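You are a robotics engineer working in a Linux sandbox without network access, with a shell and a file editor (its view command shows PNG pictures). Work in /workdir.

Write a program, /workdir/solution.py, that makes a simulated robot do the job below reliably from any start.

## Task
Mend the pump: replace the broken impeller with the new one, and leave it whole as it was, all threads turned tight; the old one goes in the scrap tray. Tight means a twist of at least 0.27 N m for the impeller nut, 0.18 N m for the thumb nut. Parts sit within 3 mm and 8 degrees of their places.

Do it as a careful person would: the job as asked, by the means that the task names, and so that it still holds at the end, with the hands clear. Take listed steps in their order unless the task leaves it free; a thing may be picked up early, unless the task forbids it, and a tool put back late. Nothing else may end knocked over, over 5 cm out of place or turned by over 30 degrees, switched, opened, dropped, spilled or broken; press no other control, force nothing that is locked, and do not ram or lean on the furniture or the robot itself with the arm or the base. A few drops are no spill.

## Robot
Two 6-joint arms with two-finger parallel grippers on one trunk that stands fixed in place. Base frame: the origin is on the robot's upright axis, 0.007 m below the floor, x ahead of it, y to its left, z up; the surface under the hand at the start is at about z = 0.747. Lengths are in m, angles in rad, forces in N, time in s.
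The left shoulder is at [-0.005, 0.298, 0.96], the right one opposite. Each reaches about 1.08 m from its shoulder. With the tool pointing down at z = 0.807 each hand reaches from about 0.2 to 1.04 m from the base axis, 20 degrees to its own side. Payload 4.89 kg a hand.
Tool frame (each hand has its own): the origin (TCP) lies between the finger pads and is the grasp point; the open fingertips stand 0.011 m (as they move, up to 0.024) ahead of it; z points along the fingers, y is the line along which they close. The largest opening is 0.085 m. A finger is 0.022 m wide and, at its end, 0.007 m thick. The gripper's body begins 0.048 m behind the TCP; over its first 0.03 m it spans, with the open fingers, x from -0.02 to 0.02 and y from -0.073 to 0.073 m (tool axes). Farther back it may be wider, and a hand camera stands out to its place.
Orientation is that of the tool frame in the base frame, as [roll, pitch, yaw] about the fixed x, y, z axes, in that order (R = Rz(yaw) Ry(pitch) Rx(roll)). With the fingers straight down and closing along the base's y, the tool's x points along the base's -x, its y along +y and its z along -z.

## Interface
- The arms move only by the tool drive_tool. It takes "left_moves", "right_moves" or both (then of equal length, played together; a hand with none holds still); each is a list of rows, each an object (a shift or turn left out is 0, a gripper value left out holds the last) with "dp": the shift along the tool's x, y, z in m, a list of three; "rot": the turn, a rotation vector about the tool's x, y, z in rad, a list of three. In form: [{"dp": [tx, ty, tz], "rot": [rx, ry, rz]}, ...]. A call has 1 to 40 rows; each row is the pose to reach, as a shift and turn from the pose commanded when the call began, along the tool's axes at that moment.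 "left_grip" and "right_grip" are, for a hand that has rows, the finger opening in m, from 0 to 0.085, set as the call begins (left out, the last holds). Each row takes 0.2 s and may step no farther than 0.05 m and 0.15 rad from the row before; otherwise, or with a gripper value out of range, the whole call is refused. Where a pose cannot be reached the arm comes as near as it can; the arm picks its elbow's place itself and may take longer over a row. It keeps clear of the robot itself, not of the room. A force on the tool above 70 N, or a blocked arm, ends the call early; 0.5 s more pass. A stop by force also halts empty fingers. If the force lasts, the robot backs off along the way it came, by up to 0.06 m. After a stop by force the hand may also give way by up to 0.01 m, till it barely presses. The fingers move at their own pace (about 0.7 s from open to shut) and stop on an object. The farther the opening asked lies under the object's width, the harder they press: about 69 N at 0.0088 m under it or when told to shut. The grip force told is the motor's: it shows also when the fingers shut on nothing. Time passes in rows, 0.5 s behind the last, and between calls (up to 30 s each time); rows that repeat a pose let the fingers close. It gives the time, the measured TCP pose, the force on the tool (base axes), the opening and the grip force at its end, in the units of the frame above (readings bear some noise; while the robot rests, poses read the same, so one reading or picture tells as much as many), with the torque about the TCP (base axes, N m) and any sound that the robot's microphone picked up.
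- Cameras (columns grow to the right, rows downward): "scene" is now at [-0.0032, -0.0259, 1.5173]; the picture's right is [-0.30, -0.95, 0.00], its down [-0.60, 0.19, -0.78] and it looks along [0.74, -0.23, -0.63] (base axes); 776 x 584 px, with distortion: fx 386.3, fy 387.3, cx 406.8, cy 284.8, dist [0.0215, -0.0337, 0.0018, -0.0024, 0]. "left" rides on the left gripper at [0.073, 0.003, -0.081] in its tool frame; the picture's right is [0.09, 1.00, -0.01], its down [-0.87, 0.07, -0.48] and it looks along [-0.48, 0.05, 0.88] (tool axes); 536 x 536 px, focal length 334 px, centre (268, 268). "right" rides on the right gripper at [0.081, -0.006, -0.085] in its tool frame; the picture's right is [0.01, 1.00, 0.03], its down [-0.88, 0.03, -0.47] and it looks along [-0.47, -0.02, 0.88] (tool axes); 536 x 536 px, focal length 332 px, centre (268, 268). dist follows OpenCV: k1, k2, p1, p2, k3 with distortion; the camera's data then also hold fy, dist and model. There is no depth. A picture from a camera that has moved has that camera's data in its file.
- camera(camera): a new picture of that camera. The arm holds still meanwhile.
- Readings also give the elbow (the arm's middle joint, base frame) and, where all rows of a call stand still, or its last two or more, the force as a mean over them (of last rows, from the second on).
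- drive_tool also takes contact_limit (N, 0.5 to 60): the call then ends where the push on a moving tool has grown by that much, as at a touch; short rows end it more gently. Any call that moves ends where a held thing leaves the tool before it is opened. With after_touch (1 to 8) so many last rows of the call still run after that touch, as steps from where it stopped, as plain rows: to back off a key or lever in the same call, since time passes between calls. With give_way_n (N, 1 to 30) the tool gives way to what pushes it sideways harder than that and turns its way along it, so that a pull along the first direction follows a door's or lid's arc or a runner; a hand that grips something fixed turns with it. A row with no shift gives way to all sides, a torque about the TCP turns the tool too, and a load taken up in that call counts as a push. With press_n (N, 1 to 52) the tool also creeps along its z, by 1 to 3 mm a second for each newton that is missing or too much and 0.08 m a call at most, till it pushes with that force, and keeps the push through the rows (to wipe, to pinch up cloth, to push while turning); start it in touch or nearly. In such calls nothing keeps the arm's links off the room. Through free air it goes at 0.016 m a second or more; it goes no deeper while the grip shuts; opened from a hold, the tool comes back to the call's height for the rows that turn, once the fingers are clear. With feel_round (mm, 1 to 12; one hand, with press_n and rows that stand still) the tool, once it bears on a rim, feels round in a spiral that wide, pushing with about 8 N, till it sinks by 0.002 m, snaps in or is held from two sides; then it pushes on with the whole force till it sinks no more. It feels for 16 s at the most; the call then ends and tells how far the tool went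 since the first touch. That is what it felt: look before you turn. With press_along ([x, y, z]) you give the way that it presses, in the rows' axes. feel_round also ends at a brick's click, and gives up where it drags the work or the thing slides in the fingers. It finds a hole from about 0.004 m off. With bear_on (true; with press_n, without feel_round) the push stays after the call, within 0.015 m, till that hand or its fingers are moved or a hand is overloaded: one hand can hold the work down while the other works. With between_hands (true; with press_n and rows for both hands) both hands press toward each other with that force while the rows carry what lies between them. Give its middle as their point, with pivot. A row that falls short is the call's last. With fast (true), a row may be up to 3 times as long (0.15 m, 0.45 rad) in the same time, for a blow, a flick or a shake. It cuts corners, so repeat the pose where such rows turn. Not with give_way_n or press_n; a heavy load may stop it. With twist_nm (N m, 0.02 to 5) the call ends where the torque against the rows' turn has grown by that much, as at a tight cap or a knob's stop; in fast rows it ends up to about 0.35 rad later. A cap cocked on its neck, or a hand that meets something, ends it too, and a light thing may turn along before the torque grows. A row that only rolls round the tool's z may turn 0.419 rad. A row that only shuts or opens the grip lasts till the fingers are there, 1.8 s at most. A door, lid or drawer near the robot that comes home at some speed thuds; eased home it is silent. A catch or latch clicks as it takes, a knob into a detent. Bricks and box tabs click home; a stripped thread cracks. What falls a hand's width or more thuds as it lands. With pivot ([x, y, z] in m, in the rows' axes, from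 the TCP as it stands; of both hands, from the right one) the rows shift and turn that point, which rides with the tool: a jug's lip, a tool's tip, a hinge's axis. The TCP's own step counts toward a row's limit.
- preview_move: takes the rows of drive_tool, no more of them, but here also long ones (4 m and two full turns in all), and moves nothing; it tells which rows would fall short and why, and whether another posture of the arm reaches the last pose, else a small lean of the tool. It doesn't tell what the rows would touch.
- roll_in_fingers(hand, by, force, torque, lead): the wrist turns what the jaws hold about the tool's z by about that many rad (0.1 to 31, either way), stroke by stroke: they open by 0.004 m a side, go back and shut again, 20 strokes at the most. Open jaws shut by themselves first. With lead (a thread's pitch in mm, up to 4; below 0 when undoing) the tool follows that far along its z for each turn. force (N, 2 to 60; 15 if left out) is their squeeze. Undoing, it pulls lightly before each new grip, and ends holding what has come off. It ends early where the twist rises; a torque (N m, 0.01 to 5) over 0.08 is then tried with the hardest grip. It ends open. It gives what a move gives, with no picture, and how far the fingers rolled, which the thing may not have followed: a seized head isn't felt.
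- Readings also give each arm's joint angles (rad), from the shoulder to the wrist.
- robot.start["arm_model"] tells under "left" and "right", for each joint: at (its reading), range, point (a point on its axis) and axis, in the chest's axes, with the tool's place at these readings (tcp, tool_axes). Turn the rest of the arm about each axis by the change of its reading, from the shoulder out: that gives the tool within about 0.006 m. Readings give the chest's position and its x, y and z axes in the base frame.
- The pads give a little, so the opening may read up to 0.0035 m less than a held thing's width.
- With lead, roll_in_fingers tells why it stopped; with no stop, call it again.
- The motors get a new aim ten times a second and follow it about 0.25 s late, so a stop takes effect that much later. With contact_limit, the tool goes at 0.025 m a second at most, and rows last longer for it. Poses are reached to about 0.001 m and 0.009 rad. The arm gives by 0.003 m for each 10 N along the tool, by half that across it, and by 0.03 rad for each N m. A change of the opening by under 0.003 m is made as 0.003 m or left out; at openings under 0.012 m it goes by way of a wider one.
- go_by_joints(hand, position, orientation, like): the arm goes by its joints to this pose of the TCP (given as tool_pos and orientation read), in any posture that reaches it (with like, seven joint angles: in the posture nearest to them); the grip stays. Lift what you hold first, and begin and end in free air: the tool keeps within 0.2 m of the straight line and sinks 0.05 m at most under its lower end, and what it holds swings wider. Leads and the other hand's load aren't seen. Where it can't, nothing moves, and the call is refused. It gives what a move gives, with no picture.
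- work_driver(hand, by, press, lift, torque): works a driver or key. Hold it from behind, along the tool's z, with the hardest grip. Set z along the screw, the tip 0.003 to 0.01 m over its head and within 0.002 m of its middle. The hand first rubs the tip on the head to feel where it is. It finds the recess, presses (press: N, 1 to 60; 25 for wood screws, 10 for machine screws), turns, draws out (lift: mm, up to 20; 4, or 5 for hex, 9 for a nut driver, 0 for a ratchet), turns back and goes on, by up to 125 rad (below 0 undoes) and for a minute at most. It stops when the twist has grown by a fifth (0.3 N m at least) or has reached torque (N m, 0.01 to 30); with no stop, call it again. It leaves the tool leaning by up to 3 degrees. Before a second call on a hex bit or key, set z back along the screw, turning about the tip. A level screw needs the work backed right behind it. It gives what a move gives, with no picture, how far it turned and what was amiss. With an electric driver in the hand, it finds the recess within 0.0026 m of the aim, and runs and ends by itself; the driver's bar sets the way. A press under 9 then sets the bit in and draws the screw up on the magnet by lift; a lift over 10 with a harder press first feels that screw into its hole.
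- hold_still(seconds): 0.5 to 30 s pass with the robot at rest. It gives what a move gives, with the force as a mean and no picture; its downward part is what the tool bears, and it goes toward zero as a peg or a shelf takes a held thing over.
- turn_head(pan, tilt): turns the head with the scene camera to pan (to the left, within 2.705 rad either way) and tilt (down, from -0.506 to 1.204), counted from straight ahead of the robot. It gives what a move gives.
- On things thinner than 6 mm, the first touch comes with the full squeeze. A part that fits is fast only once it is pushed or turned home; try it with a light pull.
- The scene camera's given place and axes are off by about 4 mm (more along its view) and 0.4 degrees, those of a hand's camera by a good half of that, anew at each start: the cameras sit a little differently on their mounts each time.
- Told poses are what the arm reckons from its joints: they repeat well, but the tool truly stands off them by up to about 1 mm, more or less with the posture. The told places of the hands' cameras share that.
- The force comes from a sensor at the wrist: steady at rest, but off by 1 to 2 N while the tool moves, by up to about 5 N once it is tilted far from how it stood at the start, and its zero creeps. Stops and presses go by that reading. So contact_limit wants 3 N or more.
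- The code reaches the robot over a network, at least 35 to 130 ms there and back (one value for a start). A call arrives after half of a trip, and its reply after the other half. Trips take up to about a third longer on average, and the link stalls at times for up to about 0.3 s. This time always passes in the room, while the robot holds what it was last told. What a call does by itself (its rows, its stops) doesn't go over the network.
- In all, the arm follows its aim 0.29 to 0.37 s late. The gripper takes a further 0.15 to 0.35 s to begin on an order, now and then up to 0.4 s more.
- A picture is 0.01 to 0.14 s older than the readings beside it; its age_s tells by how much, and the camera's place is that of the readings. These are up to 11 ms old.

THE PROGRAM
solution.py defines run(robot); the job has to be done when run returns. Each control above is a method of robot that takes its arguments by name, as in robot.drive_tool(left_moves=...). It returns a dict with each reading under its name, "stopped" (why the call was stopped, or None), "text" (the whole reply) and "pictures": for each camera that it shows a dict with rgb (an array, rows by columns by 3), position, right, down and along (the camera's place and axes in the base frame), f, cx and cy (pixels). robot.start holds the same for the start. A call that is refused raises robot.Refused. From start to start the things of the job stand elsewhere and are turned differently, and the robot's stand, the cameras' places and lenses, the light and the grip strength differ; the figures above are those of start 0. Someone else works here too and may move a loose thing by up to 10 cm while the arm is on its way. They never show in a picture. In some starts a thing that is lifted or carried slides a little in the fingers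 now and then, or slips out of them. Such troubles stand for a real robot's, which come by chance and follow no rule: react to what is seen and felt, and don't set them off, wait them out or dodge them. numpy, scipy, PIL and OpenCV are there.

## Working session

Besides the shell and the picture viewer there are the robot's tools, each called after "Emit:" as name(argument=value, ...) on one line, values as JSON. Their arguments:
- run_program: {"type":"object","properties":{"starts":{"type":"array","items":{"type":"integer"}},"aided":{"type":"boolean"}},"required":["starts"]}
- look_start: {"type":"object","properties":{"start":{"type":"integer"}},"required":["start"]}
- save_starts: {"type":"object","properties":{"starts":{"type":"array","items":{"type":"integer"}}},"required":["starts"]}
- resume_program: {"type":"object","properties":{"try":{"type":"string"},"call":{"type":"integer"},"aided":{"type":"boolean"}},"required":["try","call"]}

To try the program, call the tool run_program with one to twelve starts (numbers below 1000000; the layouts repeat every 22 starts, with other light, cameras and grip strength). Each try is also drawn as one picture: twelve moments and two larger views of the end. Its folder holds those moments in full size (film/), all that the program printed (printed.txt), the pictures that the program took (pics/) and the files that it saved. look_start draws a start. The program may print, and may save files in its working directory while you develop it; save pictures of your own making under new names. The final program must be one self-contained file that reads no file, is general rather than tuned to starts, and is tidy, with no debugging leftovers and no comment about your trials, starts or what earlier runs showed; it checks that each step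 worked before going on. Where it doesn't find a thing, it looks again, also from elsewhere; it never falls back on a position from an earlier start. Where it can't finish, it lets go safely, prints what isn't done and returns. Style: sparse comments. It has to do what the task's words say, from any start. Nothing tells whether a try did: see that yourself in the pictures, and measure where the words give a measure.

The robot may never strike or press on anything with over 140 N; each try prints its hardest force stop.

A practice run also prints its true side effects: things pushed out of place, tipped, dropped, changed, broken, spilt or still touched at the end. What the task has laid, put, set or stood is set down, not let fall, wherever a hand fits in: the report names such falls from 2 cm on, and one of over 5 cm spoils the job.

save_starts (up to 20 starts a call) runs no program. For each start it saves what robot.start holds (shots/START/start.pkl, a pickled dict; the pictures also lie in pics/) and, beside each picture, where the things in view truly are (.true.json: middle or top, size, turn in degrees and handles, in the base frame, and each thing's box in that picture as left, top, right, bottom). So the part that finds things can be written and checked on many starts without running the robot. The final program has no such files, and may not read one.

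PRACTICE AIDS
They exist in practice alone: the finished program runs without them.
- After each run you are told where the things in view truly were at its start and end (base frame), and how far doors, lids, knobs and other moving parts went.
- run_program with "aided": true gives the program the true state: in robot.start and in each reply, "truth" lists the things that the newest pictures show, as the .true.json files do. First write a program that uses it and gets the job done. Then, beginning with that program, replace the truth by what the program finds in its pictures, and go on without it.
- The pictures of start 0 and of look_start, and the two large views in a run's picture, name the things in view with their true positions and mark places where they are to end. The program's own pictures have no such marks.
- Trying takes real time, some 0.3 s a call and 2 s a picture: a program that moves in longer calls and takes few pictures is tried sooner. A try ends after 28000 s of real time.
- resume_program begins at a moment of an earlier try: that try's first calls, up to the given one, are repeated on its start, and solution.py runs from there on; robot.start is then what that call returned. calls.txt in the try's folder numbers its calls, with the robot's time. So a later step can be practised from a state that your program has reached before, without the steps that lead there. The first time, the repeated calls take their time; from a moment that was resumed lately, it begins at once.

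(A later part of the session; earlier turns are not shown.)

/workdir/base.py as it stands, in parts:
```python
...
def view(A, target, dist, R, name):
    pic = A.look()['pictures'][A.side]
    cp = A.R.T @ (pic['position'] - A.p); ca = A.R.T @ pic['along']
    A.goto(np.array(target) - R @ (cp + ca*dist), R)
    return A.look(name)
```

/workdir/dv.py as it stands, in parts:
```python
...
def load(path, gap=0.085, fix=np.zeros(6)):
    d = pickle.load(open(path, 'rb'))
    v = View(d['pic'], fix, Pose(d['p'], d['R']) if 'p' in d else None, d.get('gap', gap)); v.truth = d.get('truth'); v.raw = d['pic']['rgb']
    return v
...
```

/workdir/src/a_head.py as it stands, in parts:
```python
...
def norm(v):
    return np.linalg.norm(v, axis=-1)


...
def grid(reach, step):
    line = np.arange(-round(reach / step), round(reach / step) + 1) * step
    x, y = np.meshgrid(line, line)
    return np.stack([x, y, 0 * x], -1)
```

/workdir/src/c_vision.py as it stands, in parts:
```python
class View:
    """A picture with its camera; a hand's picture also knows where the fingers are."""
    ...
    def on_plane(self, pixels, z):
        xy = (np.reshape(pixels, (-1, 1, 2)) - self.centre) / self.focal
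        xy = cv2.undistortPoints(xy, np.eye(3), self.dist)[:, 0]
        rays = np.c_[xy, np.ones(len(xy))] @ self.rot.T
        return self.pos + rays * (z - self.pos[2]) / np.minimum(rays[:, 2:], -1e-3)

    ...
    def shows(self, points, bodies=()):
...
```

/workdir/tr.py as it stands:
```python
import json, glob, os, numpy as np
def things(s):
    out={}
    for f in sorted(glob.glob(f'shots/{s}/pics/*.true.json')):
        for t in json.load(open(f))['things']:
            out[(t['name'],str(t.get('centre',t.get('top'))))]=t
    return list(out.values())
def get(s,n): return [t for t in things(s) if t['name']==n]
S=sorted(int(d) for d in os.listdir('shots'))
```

View /workdir/tmp/a.png

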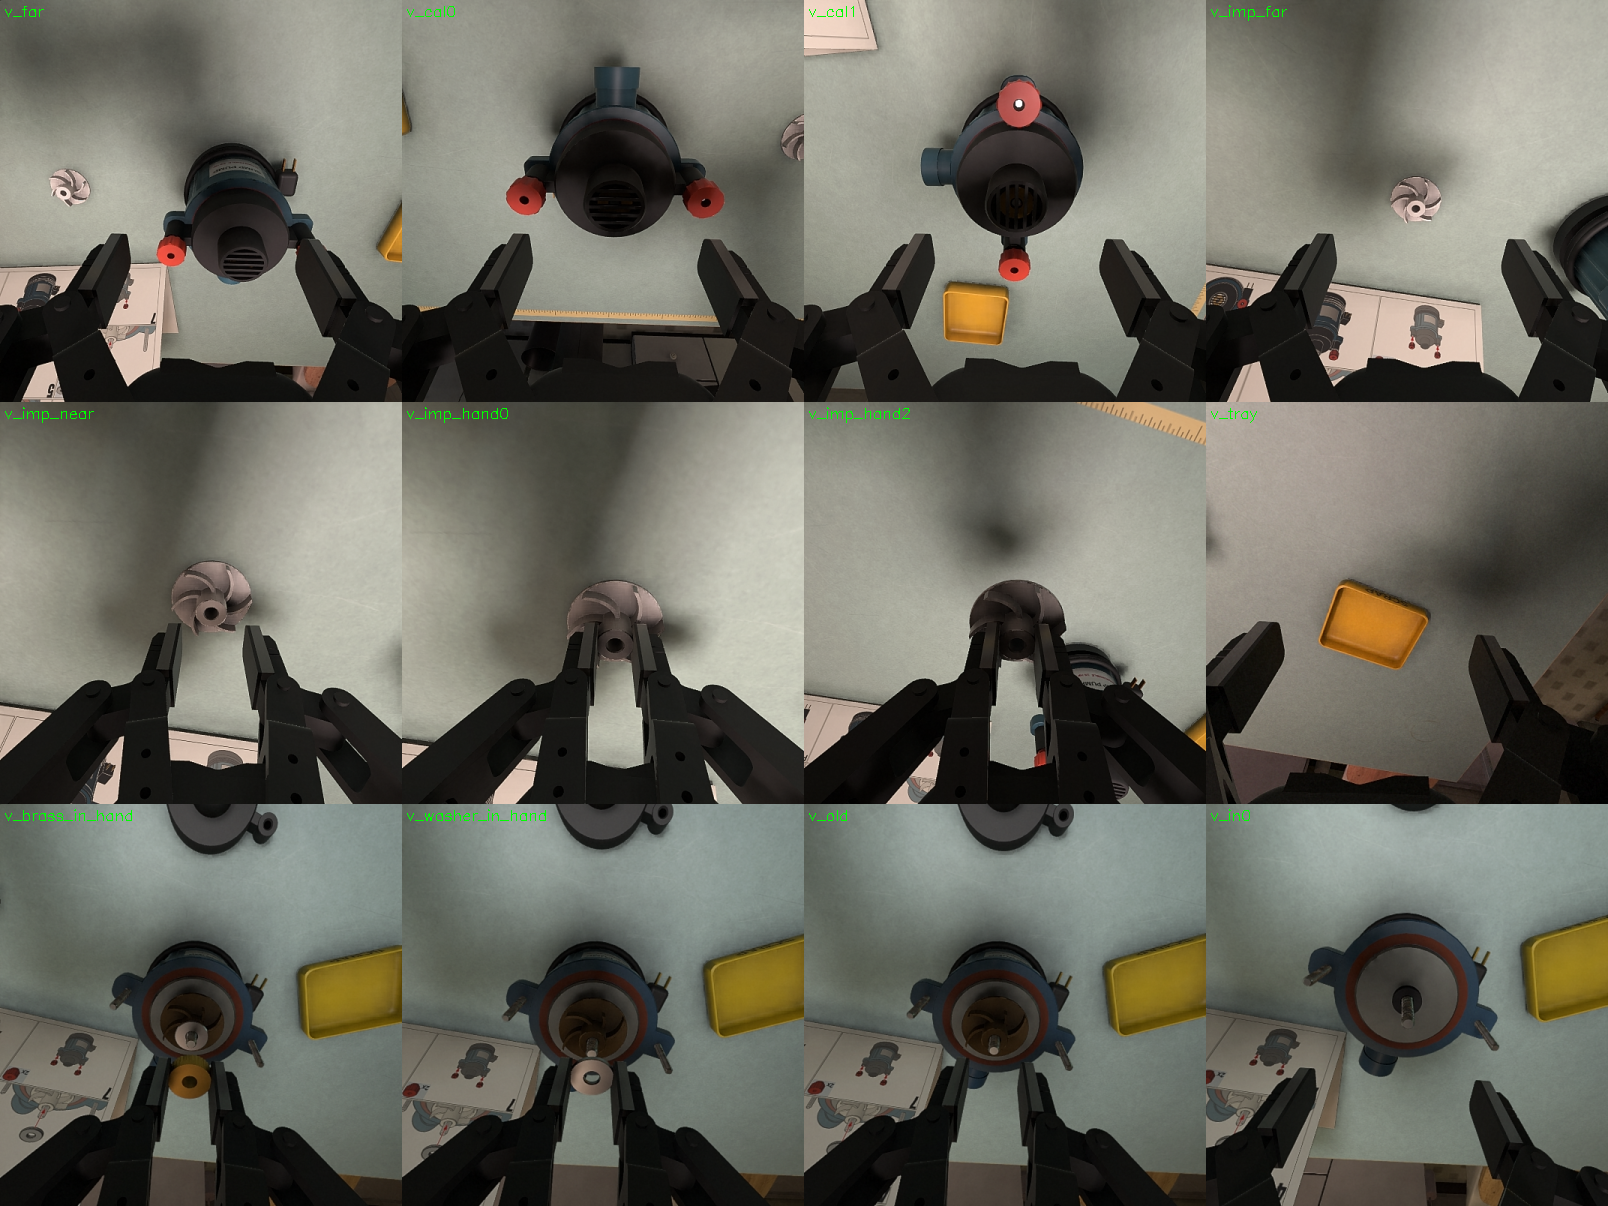

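```bash
cd /workdir && cat > tmp/q.py <<'E'
import sys; sys.path.insert(0,'/workdir')
from tr import *
import pickle
for s in range(22):
    d=pickle.load(open(f'shots/{s}/start.pkl','rb'))
    c=get(s,'intake cover'); t=get(s,'scrap tray'); n=get(s,'new impeller'); l=get(s,'sump pump leaflet')
    f=lambda v:' '.join(f'{x:.2f}' for x in v)
    print(s,'L',f(d['left_tool_pos']),'R',f(d['right_tool_pos']),'H',f(d['head pan, tilt']),'| P',f(c[0]['centre'][:2]),c[0]['yaw']+90,'T',f(t[0]['centre'][:2]) if t else None,'N',f(n[0]['centre'][:2]) if n else None,'Lf',f(l[0]['centre'][:2]),l[0]['yaw']+90)
print([k for k in d]); print(d['arm_model']['left'])
E
python3 tmp/q.py; grep -h '>' runs/*/log.txt | sort | uniq -c | sort -rn | head -20
```

```text
     20       > stopped in row 6 (right hand): the force on the tool changed by as much as was asked
      8       > stopped in row 7 (right hand): the force on the tool changed by as much as was asked
      3       > stopped in row 12 (right hand): the force on the tool changed by as much as was asked
      2       > stopped in row 3 (right hand): the held thing left the tool
      2       > stopped in row 23 (right hand): the force on the tool changed by as much as was asked
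      2       > stopped in row 2 (right hand): the force on the tool changed by as much as was asked
      1       > stopped in row 2 (right hand): the torque grew by the amount asked
      1       > stopped in row 13 (right hand): the torque grew by the amount asked
      1       > stopped in row 11 (right hand): the torque grew by the amount asked
      1       > stopped in row 10 (right hand): the force on the tool changed by as much as was asked
      1       > stopped in row 1 (right hand): the held thing left the toolTraceback (most recent call last):
  File "/workdir/tmp/q.py", line 8, in <module>
    print(s,'L',f(d['left_tool_pos']),'R',f(d['right_tool_pos']),'H',f(d['head pan, tilt']),'| P',f(c[0]['centre'][:2]),c[0]['yaw']+90,'T',f(t[0]['centre'][:2]) if t else None,'N',f(n[0]['centre'][:2]) if n else None,'Lf',f(l[0]['centre'][:2]),l[0]['yaw']+90)
                                                                                                                                                                                                                                ~^^^
IndexError: list index out of range
```

```bash
cd /workdir && cut -c1-230 runs/009_start1/log.txt | sed -n 1,200p | grep -v '^    T' | tail -62
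```

```text
[goto] 341 t=454.4 r p=[0.8227,-0.0757,0.9247] e=[ 8 14 -3] z=[0 2] yaw=-3.124 q6=-2.896 F=[-0.6,0.9,-0.6] T=[-0.13,-0.1,-0.01] gap=0.0232 gf=24.7
[goto] 342 t=455.3 r p=[0.8208,-0.0745,0.9247] e=[ 4 16 -3] z=[0 2] yaw=-3.124 q6=-2.894 F=[-0.1,0.8,-0.7] T=[-0.11,-0.01,0.0] gap=0.0232 gf=24.4
[probe (0,1)] 345 t=457.1 r p=[0.8208,-0.0746,0.9189] e=[ 4 15  0] z=[0 2] yaw=-3.124 q6=-2.894 F=[-0.4,1.0,1.1] T=[-0.15,-0.03,0.0] gap=0.0232 gf=24.5
      > stopped in row 6 (right hand): the force on the tool changed by as much as was asked
[goto] 348 t=458.3 r p=[0.8205,-0.0743,0.9249] e=[ 1 18 -1] z=[0 2] yaw=-3.124 q6=-2.894 F=[-0.4,-0.1,-0.6] T=[0.01,-0.05,0.0] gap=0.0232 gf=24.6
[goto] 349 t=459.2 r p=[0.8207,-0.0757,0.9246] e=[ 3 14 -4] z=[0 2] yaw=-3.124 q6=-2.896 F=[-0.3,0.7,-1.1] T=[-0.09,-0.04,-0.01] gap=0.0232 gf=24.6
[probe (0,0)] 353 t=461.1 r p=[0.8201,-0.0763,0.9182] e=[-3  8  0] z=[0 0] yaw=-3.124 q6=-2.896 F=[-0.8,0.1,0.7] T=[-0.07,-0.06,0.0] gap=0.0232 gf=25.2
      > stopped in row 6 (right hand): the force on the tool changed by as much as was asked
[turn] 365 t=465.4 r p=[0.8202,-0.0775,0.9148] e=[-2 -4  0] z=[-3 -6] yaw=-2.643 q6=2.906 F=[-5.5,-4.6,5.0] T=[-0.03,0.04,0.0] gap=0.0232 gf=24.4
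[dz] 368 t=466.4 r p=[0.8203,-0.0774,0.9149] e=[ -1  -3 -29] z=[-2 -7] yaw=-2.645 q6=2.908 F=[-4.5,-3.5,-0.9] T=[-0.12,-0.04,-0.02] gap=0.0232 gf=25.0
[dz] 371 t=467.2 r p=[0.8204,-0.0773,0.9149] e=[ 0 -2 -9] z=[-2 -9] yaw=-2.644 q6=2.909 F=[-5.4,-4.2,2.9] T=[-0.1,-0.02,-0.03] gap=0.0232 gf=24.5
[grip] 374 t=469.4 r p=[0.8201,-0.0775,0.9148] e=[ -3  -4 -10] z=[ 0 -8] yaw=-2.646 q6=2.911 F=[0.1,0.7,0.4] T=[-0.09,0.0,0.0] gap=0.0336 gf=0.0
[turn] 378 t=473.1 r p=[0.8214,-0.0756,0.9137] e=[ 10  15 -21] z=[ 2 -2] yaw=-3.116 q6=-2.904 F=[-0.3,0.4,0.1] T=[-0.04,-0.06,0.0] gap=0.0336 gf=0.1
[grip] 381 t=475.1 r p=[0.8214,-0.0768,0.9141] e=[ 10   3 -17] z=[ 2 -4] yaw=-3.123 q6=-2.897 F=[-0.8,-2.6,0.3] T=[-0.04,-0.05,0.0] gap=0.0248 gf=27.4
[turn] 392 t=479.1 r p=[0.8215,-0.077,0.9129] e=[11  1  0] z=[-1 -2] yaw=-2.634 q6=2.896 F=[1.5,-2.2,3.2] T=[-0.05,-0.08,0.0] gap=0.0248 gf=27.0
[grip] 395 t=480.9 r p=[0.8215,-0.077,0.9129] e=[11  1  0] z=[-2  0] yaw=-2.634 q6=2.896 F=[-0.5,0.3,0.2] T=[-0.03,-0.08,-0.02] gap=0.0328 gf=0.0
[turn] 398 t=484.6 r p=[0.8212,-0.0759,0.9107] e=[  8  12 -22] z=[ 2 -1] yaw=-3.119 q6=-2.901 F=[-0.7,1.1,-0.6] T=[-0.16,-0.11,0.0] gap=0.0328 gf=0.2
[grip] 400 t=485.9 r p=[0.8213,-0.0769,0.9108] e=[  9   2 -21] z=[ 2 -4] yaw=-3.120 q6=-2.901 F=[-1.1,-2.0,-0.4] T=[-0.17,-0.1,-0.01] gap=0.0244 gf=26.4
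[turn] 410 t=489.6 r p=[0.8215,-0.0771,0.9096] e=[ 11   0 -21] z=[-2 -2] yaw=-2.639 q6=2.902 F=[-0.6,-2.3,0.5] T=[-0.16,-0.03,0.0] gap=0.0244 gf=25.8
[grip] 412 t=491.0 r p=[0.8213,-0.0761,0.9095] e=[  9  10 -22] z=[ 3 -2] yaw=-2.638 q6=2.901 F=[-0.4,0.8,-0.2] T=[-0.11,-0.06,-0.01] gap=0.0332 gf=0.0
[turn] 415 t=494.7 r p=[0.8215,-0.0761,0.9099] e=[ 11  10 -18] z=[ 2 -2] yaw=-3.116 q6=-2.904 F=[-0.1,0.5,0.2] T=[-0.05,-0.03,0.0] gap=0.0332 gf=0.1
[grip] 418 t=496.6 r p=[0.8212,-0.0766,0.9099] e=[  8   5 -18] z=[ 2 -6] yaw=-3.125 q6=-2.896 F=[-0.5,-2.6,2.0] T=[-0.1,0.05,-0.02] gap=0.024 gf=26.1
[turn] 430 t=500.3 r p=[0.8215,-0.0768,0.9084] e=[ 11   3 -22] z=[-1 -5] yaw=-2.639 q6=2.902 F=[-0.8,-2.5,-0.5] T=[-0.08,-0.16,0.02] gap=0.024 gf=25.6
[grip] 432 t=501.7 r p=[0.8213,-0.0759,0.908] e=[  9  12 -26] z=[-1 -5] yaw=-2.639 q6=2.904 F=[-0.5,0.6,-0.2] T=[-0.08,-0.08,0.0] gap=0.0328 gf=0.1
[turn] 435 t=505.4 r p=[0.8214,-0.0757,0.9084] e=[ 10  14 -22] z=[-2 -1] yaw=-3.116 q6=-2.904 F=[-0.9,1.3,-0.7] T=[-0.17,-0.13,0.0] gap=0.0328 gf=0.1
[grip] 439 t=507.4 r p=[0.8214,-0.0767,0.9087] e=[ 10   4 -19] z=[-3 -4] yaw=-3.117 q6=-2.902 F=[-1.4,-1.6,2.0] T=[-0.13,-0.06,-0.01] gap=0.0248 gf=26.1
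[turn] 447 t=511.0 r p=[0.8216,-0.0768,0.9076] e=[ 12   3 -18] z=[-2  0] yaw=-2.643 q6=2.904 F=[2.9,-2.0,1.7] T=[-0.11,0.06,0.01] gap=0.0248 gf=26.3
[grip] 450 t=512.8 r p=[0.8216,-0.0768,0.9077] e=[ 12   3 -17] z=[-4 -1] yaw=-2.645 q6=2.908 F=[-0.1,0.7,0.0] T=[-0.09,-0.02,0.0] gap=0.0328 gf=0.1
[turn] 453 t=516.5 r p=[0.8211,-0.0757,0.9074] e=[  7  14 -20] z=[0 2] yaw=-3.116 q6=-2.906 F=[-0.7,0.5,-0.9] T=[-0.08,-0.11,-0.01] gap=0.0328 gf=0.0
[grip] 456 t=518.1 r p=[0.821,-0.0769,0.9077] e=[  6   2 -17] z=[ 0 -1] yaw=-3.116 q6=-2.906 F=[-1.0,-2.1,-0.1] T=[-0.14,-0.1,0.0] gap=0.0236 gf=21.2
[turn] 467 t=521.8 r p=[0.8212,-0.0769,0.9062] e=[  8   2 -21] z=[ 0 -4] yaw=-2.643 q6=2.904 F=[-0.7,-1.3,1.6] T=[-0.23,-0.02,0.01] gap=0.0236 gf=21.0
[grip] 469 t=523.2 r p=[0.821,-0.0757,0.9059] e=[  6  14 -24] z=[ 0 -4] yaw=-2.634 q6=2.899 F=[-0.6,1.1,-0.7] T=[-0.13,-0.09,0.0] gap=0.0336 gf=0.0
[turn] 472 t=526.9 r p=[0.8209,-0.0756,0.9058] e=[  5  15 -25] z=[4 1] yaw=-3.114 q6=-2.904 F=[0.6,0.1,-0.8] T=[0.0,0.06,-0.01] gap=0.0336 gf=0.0
[grip] 474 t=528.2 r p=[0.8211,-0.0767,0.9058] e=[  7   4 -25] z=[ 4 -3] yaw=-3.118 q6=-2.902 F=[-0.6,-2.7,0.3] T=[-0.01,0.03,-0.01] gap=0.0248 gf=26.2
[turn] 482 t=531.9 r p=[0.8211,-0.0768,0.9047] e=[  7   3 -24] z=[3 0] yaw=-2.641 q6=2.902 F=[-1.4,-1.6,-0.2] T=[-0.16,-0.19,0.0] gap=0.0248 gf=26.2
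[grip] 485 t=533.5 r p=[0.8211,-0.0757,0.9048] e=[  7  14 -23] z=[3 0] yaw=-2.638 q6=2.901 F=[-0.8,0.6,0.0] T=[-0.07,-0.14,0.0] gap=0.0336 gf=0.0
[turn] 488 t=537.2 r p=[0.8213,-0.0756,0.905] e=[  9  15 -21] z=[ 0 -1] yaw=-3.119 q6=-2.901 F=[-0.9,1.1,-0.3] T=[-0.15,-0.14,-0.01] gap=0.0336 gf=0.0
[grip] 490 t=538.5 r p=[0.8214,-0.0768,0.905] e=[ 10   3 -21] z=[-2 -2] yaw=-3.121 q6=-2.899 F=[-1.9,-1.7,0.0] T=[-0.21,-0.18,0.0] gap=0.0248 gf=26.7
[turn] 501 t=542.2 r p=[0.8215,-0.0769,0.9039] e=[ 11   2 -21] z=[-2 -2] yaw=-2.638 q6=2.901 F=[-0.5,-2.6,1.9] T=[-0.03,0.06,0.02] gap=0.0244 gf=26.6
[grip] 503 t=543.6 r p=[0.8207,-0.0757,0.9034] e=[  3  14 -26] z=[3 0] yaw=-2.636 q6=2.901 F=[-0.1,1.0,-0.4] T=[-0.15,-0.03,0.0] gap=0.0336 gf=0.0
[turn] 506 t=547.3 r p=[0.8206,-0.076,0.9035] e=[  2  11 -25] z=[0 2] yaw=-3.121 q6=-2.901 F=[-0.4,0.9,0.1] T=[-0.13,-0.07,-0.01] gap=0.0336 gf=0.2
[grip] 508 t=548.8 r p=[0.8208,-0.0768,0.9036] e=[  4   3 -24] z=[ 0 -2] yaw=-3.123 q6=-2.897 F=[-0.8,-2.3,0.4] T=[-0.14,-0.04,-0.02] gap=0.0236 gf=21.5
[turn] 518 t=552.5 r p=[0.8212,-0.0766,0.9022] e=[  8   5 -26] z=[ 1 -6] yaw=-2.639 q6=2.904 F=[-1.0,-1.5,0.0] T=[-0.18,-0.06,0.01] gap=0.0236 gf=21.4
[grip] 521 t=553.9 r p=[0.8213,-0.0757,0.9022] e=[  9  14 -26] z=[ 2 -3] yaw=-2.636 q6=2.901 F=[-0.1,0.9,-0.1] T=[-0.11,-0.03,0.0] gap=0.0336 gf=0.0
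[turn] 524 t=557.5 r p=[0.8211,-0.0757,0.9021] e=[  7  14 -27] z=[ 3 -2] yaw=-3.118 q6=-2.902 F=[-0.3,0.7,-0.4] T=[-0.1,-0.04,-0.01] gap=0.0336 gf=0.1
[grip] 527 t=559.5 r p=[0.821,-0.0767,0.9025] e=[  6   4 -23] z=[ 4 -5] yaw=-3.117 q6=-2.901 F=[-1.4,-2.5,-0.6] T=[-0.09,-0.15,0.0] gap=0.0248 gf=27.0
[turn] 534 t=562.1 r p=[0.8211,-0.0765,0.9017] e=[7 6 0] z=[ 3 -4] yaw=-0.105 q6=0.368 F=[-1.7,0.2,-0.5] T=[-0.12,-0.05,-0.01] gap=0.0232 gf=20.4
      > stopped in row 11 (right hand): the torque grew by the amount asked
[grip] 537 t=563.3 r p=[0.8212,-0.0766,0.9017] e=[8 5 0] z=[ 1 -4] yaw=-0.098 q6=0.363 F=[-4.2,0.8,0.1] T=[-0.17,-0.06,-0.01] gap=0.0232 gf=43.0
[tight] 540 t=564.6 r p=[0.8212,-0.0766,0.9017] e=[8 5 0] z=[ 2 -4] yaw=-0.116 q6=0.379 F=[-4.2,0.3,0.1] T=[-0.11,-0.08,0.02] gap=0.0232 gf=42.7
[tight] 544 t=566.0 r p=[0.8212,-0.0765,0.9017] e=[8 6 0] z=[ 1 -4] yaw=-0.137 q6=0.4 F=[-4.2,0.0,0.0] T=[-0.08,-0.06,0.02] gap=0.0232 gf=43.1
[tight] 548 t=567.3 r p=[0.8212,-0.0765,0.9017] e=[8 6 0] z=[ 1 -4] yaw=-0.158 q6=0.421 F=[-4.2,0.3,0.2] T=[-0.14,-0.04,0.02] gap=0.0232 gf=42.9
[tight] 551 t=568.7 r p=[0.8212,-0.0765,0.9017] e=[8 6 0] z=[ 1 -4] yaw=-0.173 q6=0.438 F=[-0.6,1.2,-0.2] T=[-0.15,-0.05,0.03] gap=0.0232 gf=43.3
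[tight] 554 t=570.1 r p=[0.8212,-0.0765,0.9017] e=[8 6 0] z=[ 1 -4] yaw=-0.197 q6=0.463 F=[-0.4,0.7,-0.2] T=[-0.08,-0.02,0.04] gap=0.0232 gf=43.3
[tight] 557 t=571.5 r p=[0.8212,-0.0765,0.9017] e=[8 6 0] z=[ 1 -4] yaw=-0.215 q6=0.478 F=[-3.7,0.0,-0.1] T=[-0.04,-0.02,0.05] gap=0.0232 gf=42.6
[tight] 560 t=572.9 r p=[0.8212,-0.0765,0.9017] e=[8 6 0] z=[ 1 -4] yaw=-0.236 q6=0.499 F=[-0.3,0.4,-0.6] T=[-0.06,-0.02,0.06] gap=0.0232 gf=43.4
[tight] 563 t=574.3 r p=[0.8212,-0.0765,0.9017] e=[8 6 0] z=[ 1 -4] yaw=-0.255 q6=0.518 F=[-0.1,0.7,-0.6] T=[-0.09,-0.01,0.07] gap=0.0232 gf=43.0
[tight] 566 t=575.7 r p=[0.8212,-0.0765,0.9017] e=[8 6 0] z=[ 0 -4] yaw=-0.276 q6=0.539 F=[0.1,0.5,-1.1] T=[-0.05,-0.01,0.06] gap=0.0232 gf=42.7
[tight] 569 t=577.1 r p=[0.8212,-0.0765,0.9017] e=[8 6 0] z=[ 1 -4] yaw=-0.293 q6=0.559 F=[-0.2,0.7,-1.2] T=[-0.1,-0.05,0.1] gap=0.0232 gf=42.7
[tight] 572 t=578.4 r p=[0.8213,-0.0764,0.9017] e=[9 7 0] z=[ 1 -4] yaw=-0.315 q6=0.578 F=[-0.4,0.7,-0.8] T=[-0.08,-0.05,0.1] gap=0.0232 gf=43.5
[tight] 575 t=579.8 r p=[0.8213,-0.0764,0.9017] e=[9 7 0] z=[ 1 -4] yaw=-0.334 q6=0.597 F=[-0.8,0.6,-1.0] T=[-0.08,-0.12,0.12] gap=0.0232 gf=43.4
[tight] 578 t=581.2 r p=[0.8213,-0.0764,0.9017] e=[9 7 0] z=[ 1 -4] yaw=-0.356 q6=0.621 F=[-0.5,0.4,-0.5] T=[-0.06,-0.08,0.17] gap=0.0232 gf=43.2
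```

```bash
cd /workdir && sed -i "s/'Lf',f(l\[0\]\['centre'\]\[:2\]),l\[0\]\['yaw'\]+90)/'Lf',(f(l[0]['centre'][:2]),l[0]['yaw']+90) if l else None)/" tmp/q.py && python3 tmp/q.py
```

```text
0 L 0.56 0.00 1.07 R 0.57 -0.54 1.16 H -0.30 0.68 | P 0.79 -0.29 -14.0 T None N 0.74 -0.52 Lf None
1 L 0.59 0.20 1.06 R 0.70 -0.38 1.06 H -0.03 0.72 | P 0.82 -0.08 -15.0 T 0.80 0.14 N 0.75 -0.35 Lf ('0.99 -0.36', -6.0)
2 L 0.50 0.25 1.10 R 0.47 -0.07 1.13 H 0.14 0.75 | P 0.73 0.10 4.0 T None N 0.79 -0.14 Lf None
3 L 0.57 0.20 1.11 R 0.51 -0.24 1.04 H 0.01 0.76 | P 0.81 -0.02 2.0 T None N 0.87 -0.23 Lf None
4 L 0.55 0.10 1.12 R 0.48 -0.48 1.11 H -0.23 0.74 | P 0.71 -0.24 -12.0 T None N 0.71 -0.46 Lf None
5 L 0.52 0.21 1.06 R 0.51 -0.23 1.15 H 0.13 0.80 | P 0.77 -0.02 2.0 T 0.81 0.28 N 0.79 -0.25 Lf None
6 L 0.55 0.11 1.11 R 0.53 -0.30 1.11 H -0.13 0.72 | P 0.75 -0.12 -10.0 T None N 0.72 -0.35 Lf None
7 L 0.56 0.05 1.10 R 0.54 -0.41 1.14 H -0.19 0.72 | P 0.78 -0.18 -10.0 T None N 0.75 -0.41 Lf None
8 L 0.56 0.07 1.10 R 0.49 -0.35 1.12 H -0.01 0.70 | P 0.66 -0.18 -13.0 T 0.80 0.09 N 0.65 -0.40 Lf None
9 L 0.55 0.10 1.13 R 0.51 -0.24 1.10 H -0.09 0.73 | P 0.76 -0.12 -7.0 T None N 0.75 -0.35 Lf None
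10 L 0.62 0.25 1.12 R 0.57 -0.26 1.06 H 0.04 0.73 | P 0.83 0.01 -10.0 T 0.81 0.20 N 0.82 -0.32 Lf None
11 L 0.56 0.05 1.07 R 0.54 -0.47 1.15 H -0.28 0.79 | P 0.65 -0.20 -12.0 T 0.77 0.02 N 0.61 -0.44 Lf None
12 L 0.64 0.39 1.12 R 0.62 -0.22 1.12 H -0.04 0.72 | P 0.71 0.03 -1.0 T 0.77 0.32 N 0.72 -0.20 Lf ('0.87 -0.31', 0.0)
13 L 0.60 0.27 1.15 R 0.61 -0.33 1.09 H -0.04 0.68 | P 0.86 -0.06 -1.0 T None N 0.91 -0.29 Lf None
14 L 0.68 0.31 1.06 R 0.54 -0.29 1.14 H 0.05 0.79 | P 0.69 -0.06 2.0 T 0.76 0.22 N 0.74 -0.25 Lf None
15 L 0.52 0.42 1.06 R 0.47 -0.06 1.13 H 0.28 0.75 | P 0.73 0.16 9.0 T 0.76 0.44 N 0.78 -0.07 Lf None
16 L 0.55 0.36 1.10 R 0.58 -0.15 1.06 H 0.16 0.76 | P 0.71 0.08 9.0 T 0.71 0.30 N 0.75 -0.15 Lf None
17 L 0.54 0.17 1.11 R 0.65 -0.45 1.12 H 0.02 0.74 | P 0.73 -0.17 -10.0 T 0.80 0.15 N 0.73 -0.35 Lf ('0.97 -0.46', 0.0)
18 L 0.52 0.20 1.12 R 0.50 -0.25 1.14 H -0.03 0.68 | P 0.71 -0.06 5.0 T 0.73 0.19 N 0.75 -0.29 Lf None
19 L 0.59 0.25 1.05 R 0.55 -0.23 1.13 H 0.09 0.72 | P 0.78 0.04 14.0 T 0.77 0.34 N 0.85 -0.19 Lf None
20 L 0.56 0.02 1.07 R 0.61 -0.41 1.09 H -0.24 0.67 | P 0.90 -0.24 -24.0 T None N 0.85 -0.51 Lf None
21 L 0.52 0.20 1.12 R 0.61 -0.17 1.11 H 0.06 0.70 | P 0.85 0.02 2.0 T None N 0.89 -0.20 Lf None
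['stopped', 'text', 'time', 'left_tool_pos', 'left_orientation', 'left_ft_force', 'left_ft_torque', 'left_finger_gap', 'left_grasp_force', 'left_joint angles', 'left_elbow', 'right_tool_pos', 'right_orientation', 'right_ft_force', 'right_ft_torque', 'right_finger_gap', 'right_grasp_force', 'right_joint angles', 'right_elbow', 'chest position', 'chest axes', 'head pan, tilt', 'pictures', 'arm_model']
{'at': [0.17733, 0.00855, 0.00017, 1.6153, 1.62543, 1.57027, 0.17925], 'range': [[-2.96706, 2.96706], [-1.65806, 1.95477], [0.0, 0.0], [0.03491, 2.86234], [-1.15192, 4.76475], [-2.96706, 2.96706], [-3.05433, 3.05433]], 'point': [[0.06, 0.42, 0.0], [0.0357, 0.2842, 0.0], [0.0357, 0.2842, 0.0], [0.0623, 0.4125, 0.425], [0.4477, 0.3434, 0.4042], [0.4253, 0.2184, 0.4042], [0.5238, 0.2007, 0.3043]], 'axis': [[0.0, 0.0, -1.0], [0.1763, 0.9843, 0.0], [0.0, 0.0, 0.0], [0.1763, 0.9843, 0.0], [-0.1763, -0.9843, 0.0], [0.9843, -0.1763, 0.0016], [-0.0015, 0.0007, 1.0]], 'slides': [False, False, False, False, False, False, False], 'tcp': [0.524, 0.2006, 0.1623], 'tool_axes': [[-1.0, -0.002, -0.0015], [-0.002, 1.0, -0.0007], [0.0015, -0.0007, -1.0]]}
```

```bash
cd /workdir && cat > tmp/q2.py <<'E'
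import pickle, cv2, numpy as np
ims=[pickle.load(open(f'runs/013_start{s}/v_scene.pkl','rb'))['pic']['rgb'][...,::-1] for s in (0,2,3,13)]
ims+=[cv2.imread(f'shots/{s}/pics/000_scene.png') for s in (10,15,19,20,21)]
ims=[cv2.resize(i,None,fx=.68,fy=.68,interpolation=cv2.INTER_AREA) for i in ims]
cv2.imwrite('tmp/a.png',np.vstack([np.hstack(ims[i:i+3]) for i in (0,3,6)]))
E
python3 tmp/q2.py
```

```text
(no output)
```

View /workdir/tmp/a.png

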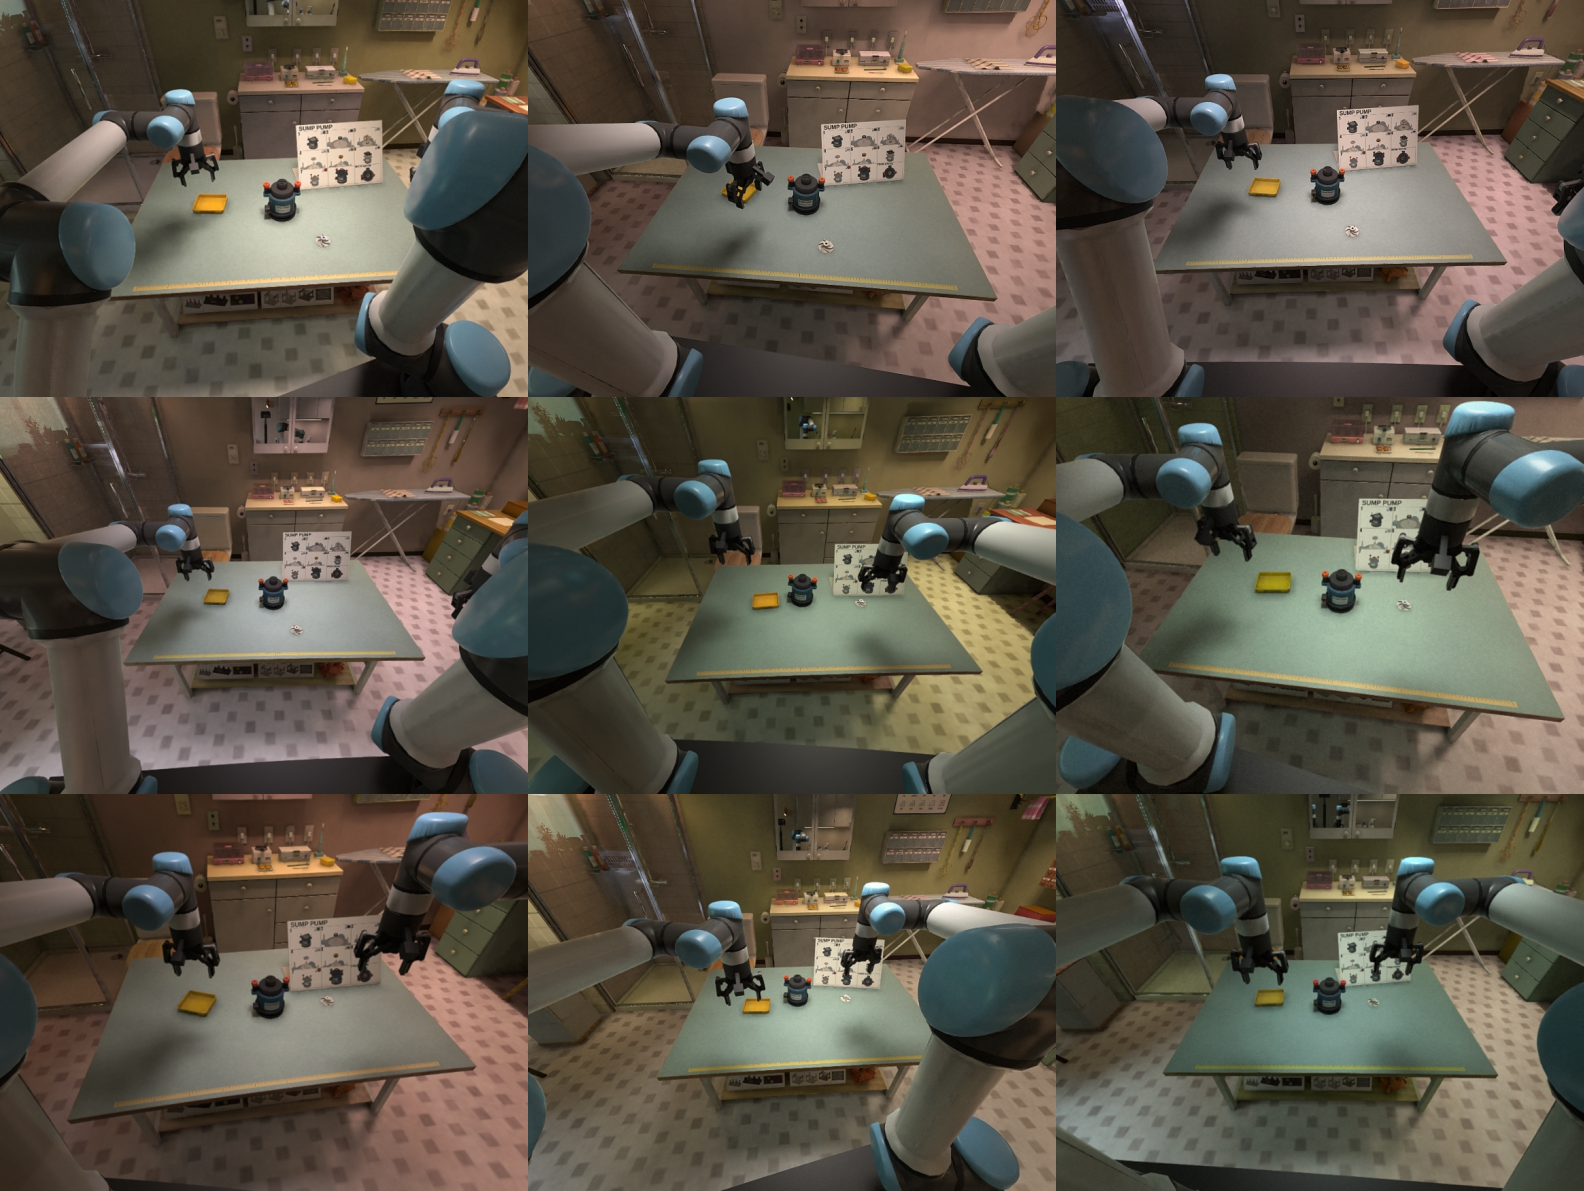

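```bash
cd /workdir && cat > src/d_parts.py <<'E'


def blurred(image, sigma):
    return cv2.GaussianBlur(image.astype(np.float32), (0, 0), sigma, borderType=cv2.BORDER_CONSTANT)


class Plan:
    """A picture laid onto a level plane, with its colours taken against the bare table nearby."""

    def __init__(self, view, z):
        reach, self.step = (0.3, 2 * MM) if view.tool else (0.75, 3 * MM)
        self.cells = view.on_plane(view.centre, z)[0] + grid(reach, self.step)
        self.seen = view.shows(self.cells)
        tint = self.tint = view.tint(self.cells)
        for limits in ([0.8, 0.2, 0.2], [0.6, 0.1, 0.12]):
            self.bare = self.seen & (np.abs(self.tint) < limits).all(-1)
            wide = 0.04 / self.step
            self.tint = tint - blurred(tint * self.bare[..., None], wide) / (blurred(self.bare, wide)[..., None] + 0.01)

    def spots(self, kind, count=8):
        """Likely places of a kind of thing, as (score, place), the best first."""
        like = kind.likeness(self.tint) * self.seen
        size = kind.blob / self.step
        score = (blurred(like, 0.6 * size) - 1.5 * blurred(like, 1.8 * size)) * np.sqrt(blurred(self.bare, 0.05 / self.step))
        peaks = (score == cv2.dilate(score, np.ones((2 * int(size) + 1,) * 2))) & (score > 0.03)
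        return sorted(zip(score[peaks], self.cells[peaks]), key=lambda spot: -spot[0])[:count]
E
cat > tmp/q3.py <<'E'
import sys; sys.path.insert(0,'/workdir')
from dv import *
from tr import *
import time
np.set_printoptions(precision=2,suppress=True,linewidth=200)
def stat(v,z,c,r,name):
    P=Plan(v,z); m=(norm(P.cells[...,:2]-np.array(c[:2]))<r)&P.seen
    return P.tint[m]
out={}
for s in S:
    d=pickle.load(open(f'shots/{s}/start.pkl','rb')); v=View(d['pictures']['scene'])
    n=get(s,'new impeller')[0]; zt=n['foot_top_z'][0]
    t=stat(v,zt+.008,n['centre'],.02,'new'); out.setdefault('new',[]).append(np.median(t,0))
    for n in get(s,'thumb nut'):
        t=stat(v,zt+.148,n['centre'],.02,'th'); t=t[np.argsort(-t[:,1])[:40]]; out.setdefault('th',[]).append(np.median(t,0))
    n=get(s,'scrap')
    if n:
        t=stat(v,zt+.015,n[0]['top'],.04,'tr'); t=t[np.argsort(-t[:,2])[:300]]; out.setdefault('tr',[]).append(np.median(t,0))
    n=get(s,'intake cover')[0]; out.setdefault('cv',[]).append(np.median(stat(v,zt+.14,n['centre'],.03,''),0))
for s in (0,2,3,4,9,13,15,17):
    for nm in ('imp_far','imp_near','imp_down'):
        v=load(f'runs/013_start{s}/v_{nm}.pkl',.085 if nm=='imp_far' else .034); n=[t for t in v.truth if 'new' in t['name']][0]
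        out.setdefault('h'+nm,[]).append(np.median(stat(v,n['foot_top_z'][0]+.008,n['centre'],.02,''),0))
for s in (0,2,3,4,9,13,15,17,19,21):
    v=load(f'runs/013_start{s}/v_cal0.pkl')
    for n in get(s,'thumb nut'):
        t=stat(v,n['foot_top_z'][1],n['centre'],.01,'')
        if len(t): out.setdefault('hth',[]).append(np.median(t,0))
    n=get(s,'intake cover')[0]; out.setdefault('hcv',[]).append(np.median(stat(v,n['centre'][2],n['centre'],.04,''),0))
for k,a in out.items(): a=np.array(a); print(k,len(a),a.min(0),np.median(a,0),a.max(0))
for f,nm,g,r in [('008_start1/v_brass_table','impeller nut',.036,.01),('008_start1/v_washer_table','washer',.036,.011),('008_start1/v_old_table','broken',.036,.022),('007_start1/v_cover_table','cover',.06,.04),('008_start1/v_washer','washer',.036,.011),('008_start1/v_old','broken',.036,.022),('007_start1/v_in0','impeller nut',.085,.01)]:
    v=load(f'runs/{f}.pkl',g); n=[t for t in v.truth if nm in t['name']]
    if not n: print(f,[t['name'] for t in v.truth]); continue
    n=n[0]; t=stat(v,n['centre'][2],n['centre'],r,''); print(f,n['centre'],np.percentile(t,[20,50,80],axis=0).ravel() if len(t) else None)
E
time python3 tmp/q3.py
```

```text
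new 42 [-0.34  0.03 -0.03] [-0.13  0.09  0.01] [0.06 0.13 0.05]
th 84 [-1.1   0.58 -0.06] [-0.57  0.81  0.29] [-0.21  1.12  0.59]
tr 42 [-0.47  0.18  0.63] [-0.17  0.29  1.13] [0.09 0.43 2.07]
cv 42 [-1.28  0.04 -0.1 ] [-1.06  0.08 -0.04] [-0.63  0.13 -0.01]
himp_far 8 [-0.24  0.08 -0.03] [-0.19  0.11  0.03] [0.09 0.14 0.06]
himp_near 8 [-0.34  0.09 -0.02] [-0.17  0.11  0.05] [-0.02  0.14  0.07]
himp_down 8 [-0.82  0.12  0.  ] [-0.7   0.13  0.11] [-0.32  0.17  0.13]
hth 20 [-1.15  0.64 -0.04] [-0.77  0.89  0.28] [-0.43  1.2   0.57]
hcv 10 [-2.07  0.11 -0.04] [-1.85  0.14  0.04] [-1.73  0.21  0.1 ]
008_start1/v_brass_table [0.541, -0.3, 0.74] [-1.4   0.33  0.71 -0.71  0.41  0.86 -0.56  0.42  0.91]
008_start1/v_washer_table [0.541, -0.219, 0.736] [-0.72  0.12 -0.01 -0.26  0.15  0.   -0.04  0.16  0.02]
008_start1/v_old_table [0.539, 0.0, 0.745] [-2.07  0.33  0.3  -1.59  0.37  0.39 -1.28  0.42  0.49]
007_start1/v_cover_table [0.62, -0.09, 0.761] [-2.19  0.09 -0.03 -1.66  0.12  0.   -1.31  0.14  0.03]
008_start1/v_washer [0.82, -0.077, 0.88] [-0.91  0.16  0.04 -0.42  0.18  0.05  0.    0.2   0.09]
008_start1/v_old [0.82, -0.077, 0.868] [-1.8   0.3   0.29 -1.46  0.36  0.41 -1.3   0.39  0.5 ]
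007_start1/v_in0 [0.82, -0.077, 0.887] [-1.06  0.29  0.64 -0.82  0.38  0.84 -0.66  0.4   0.89]
real	0m34.718s
user	0m32.598s
sys	0m1.446s
```

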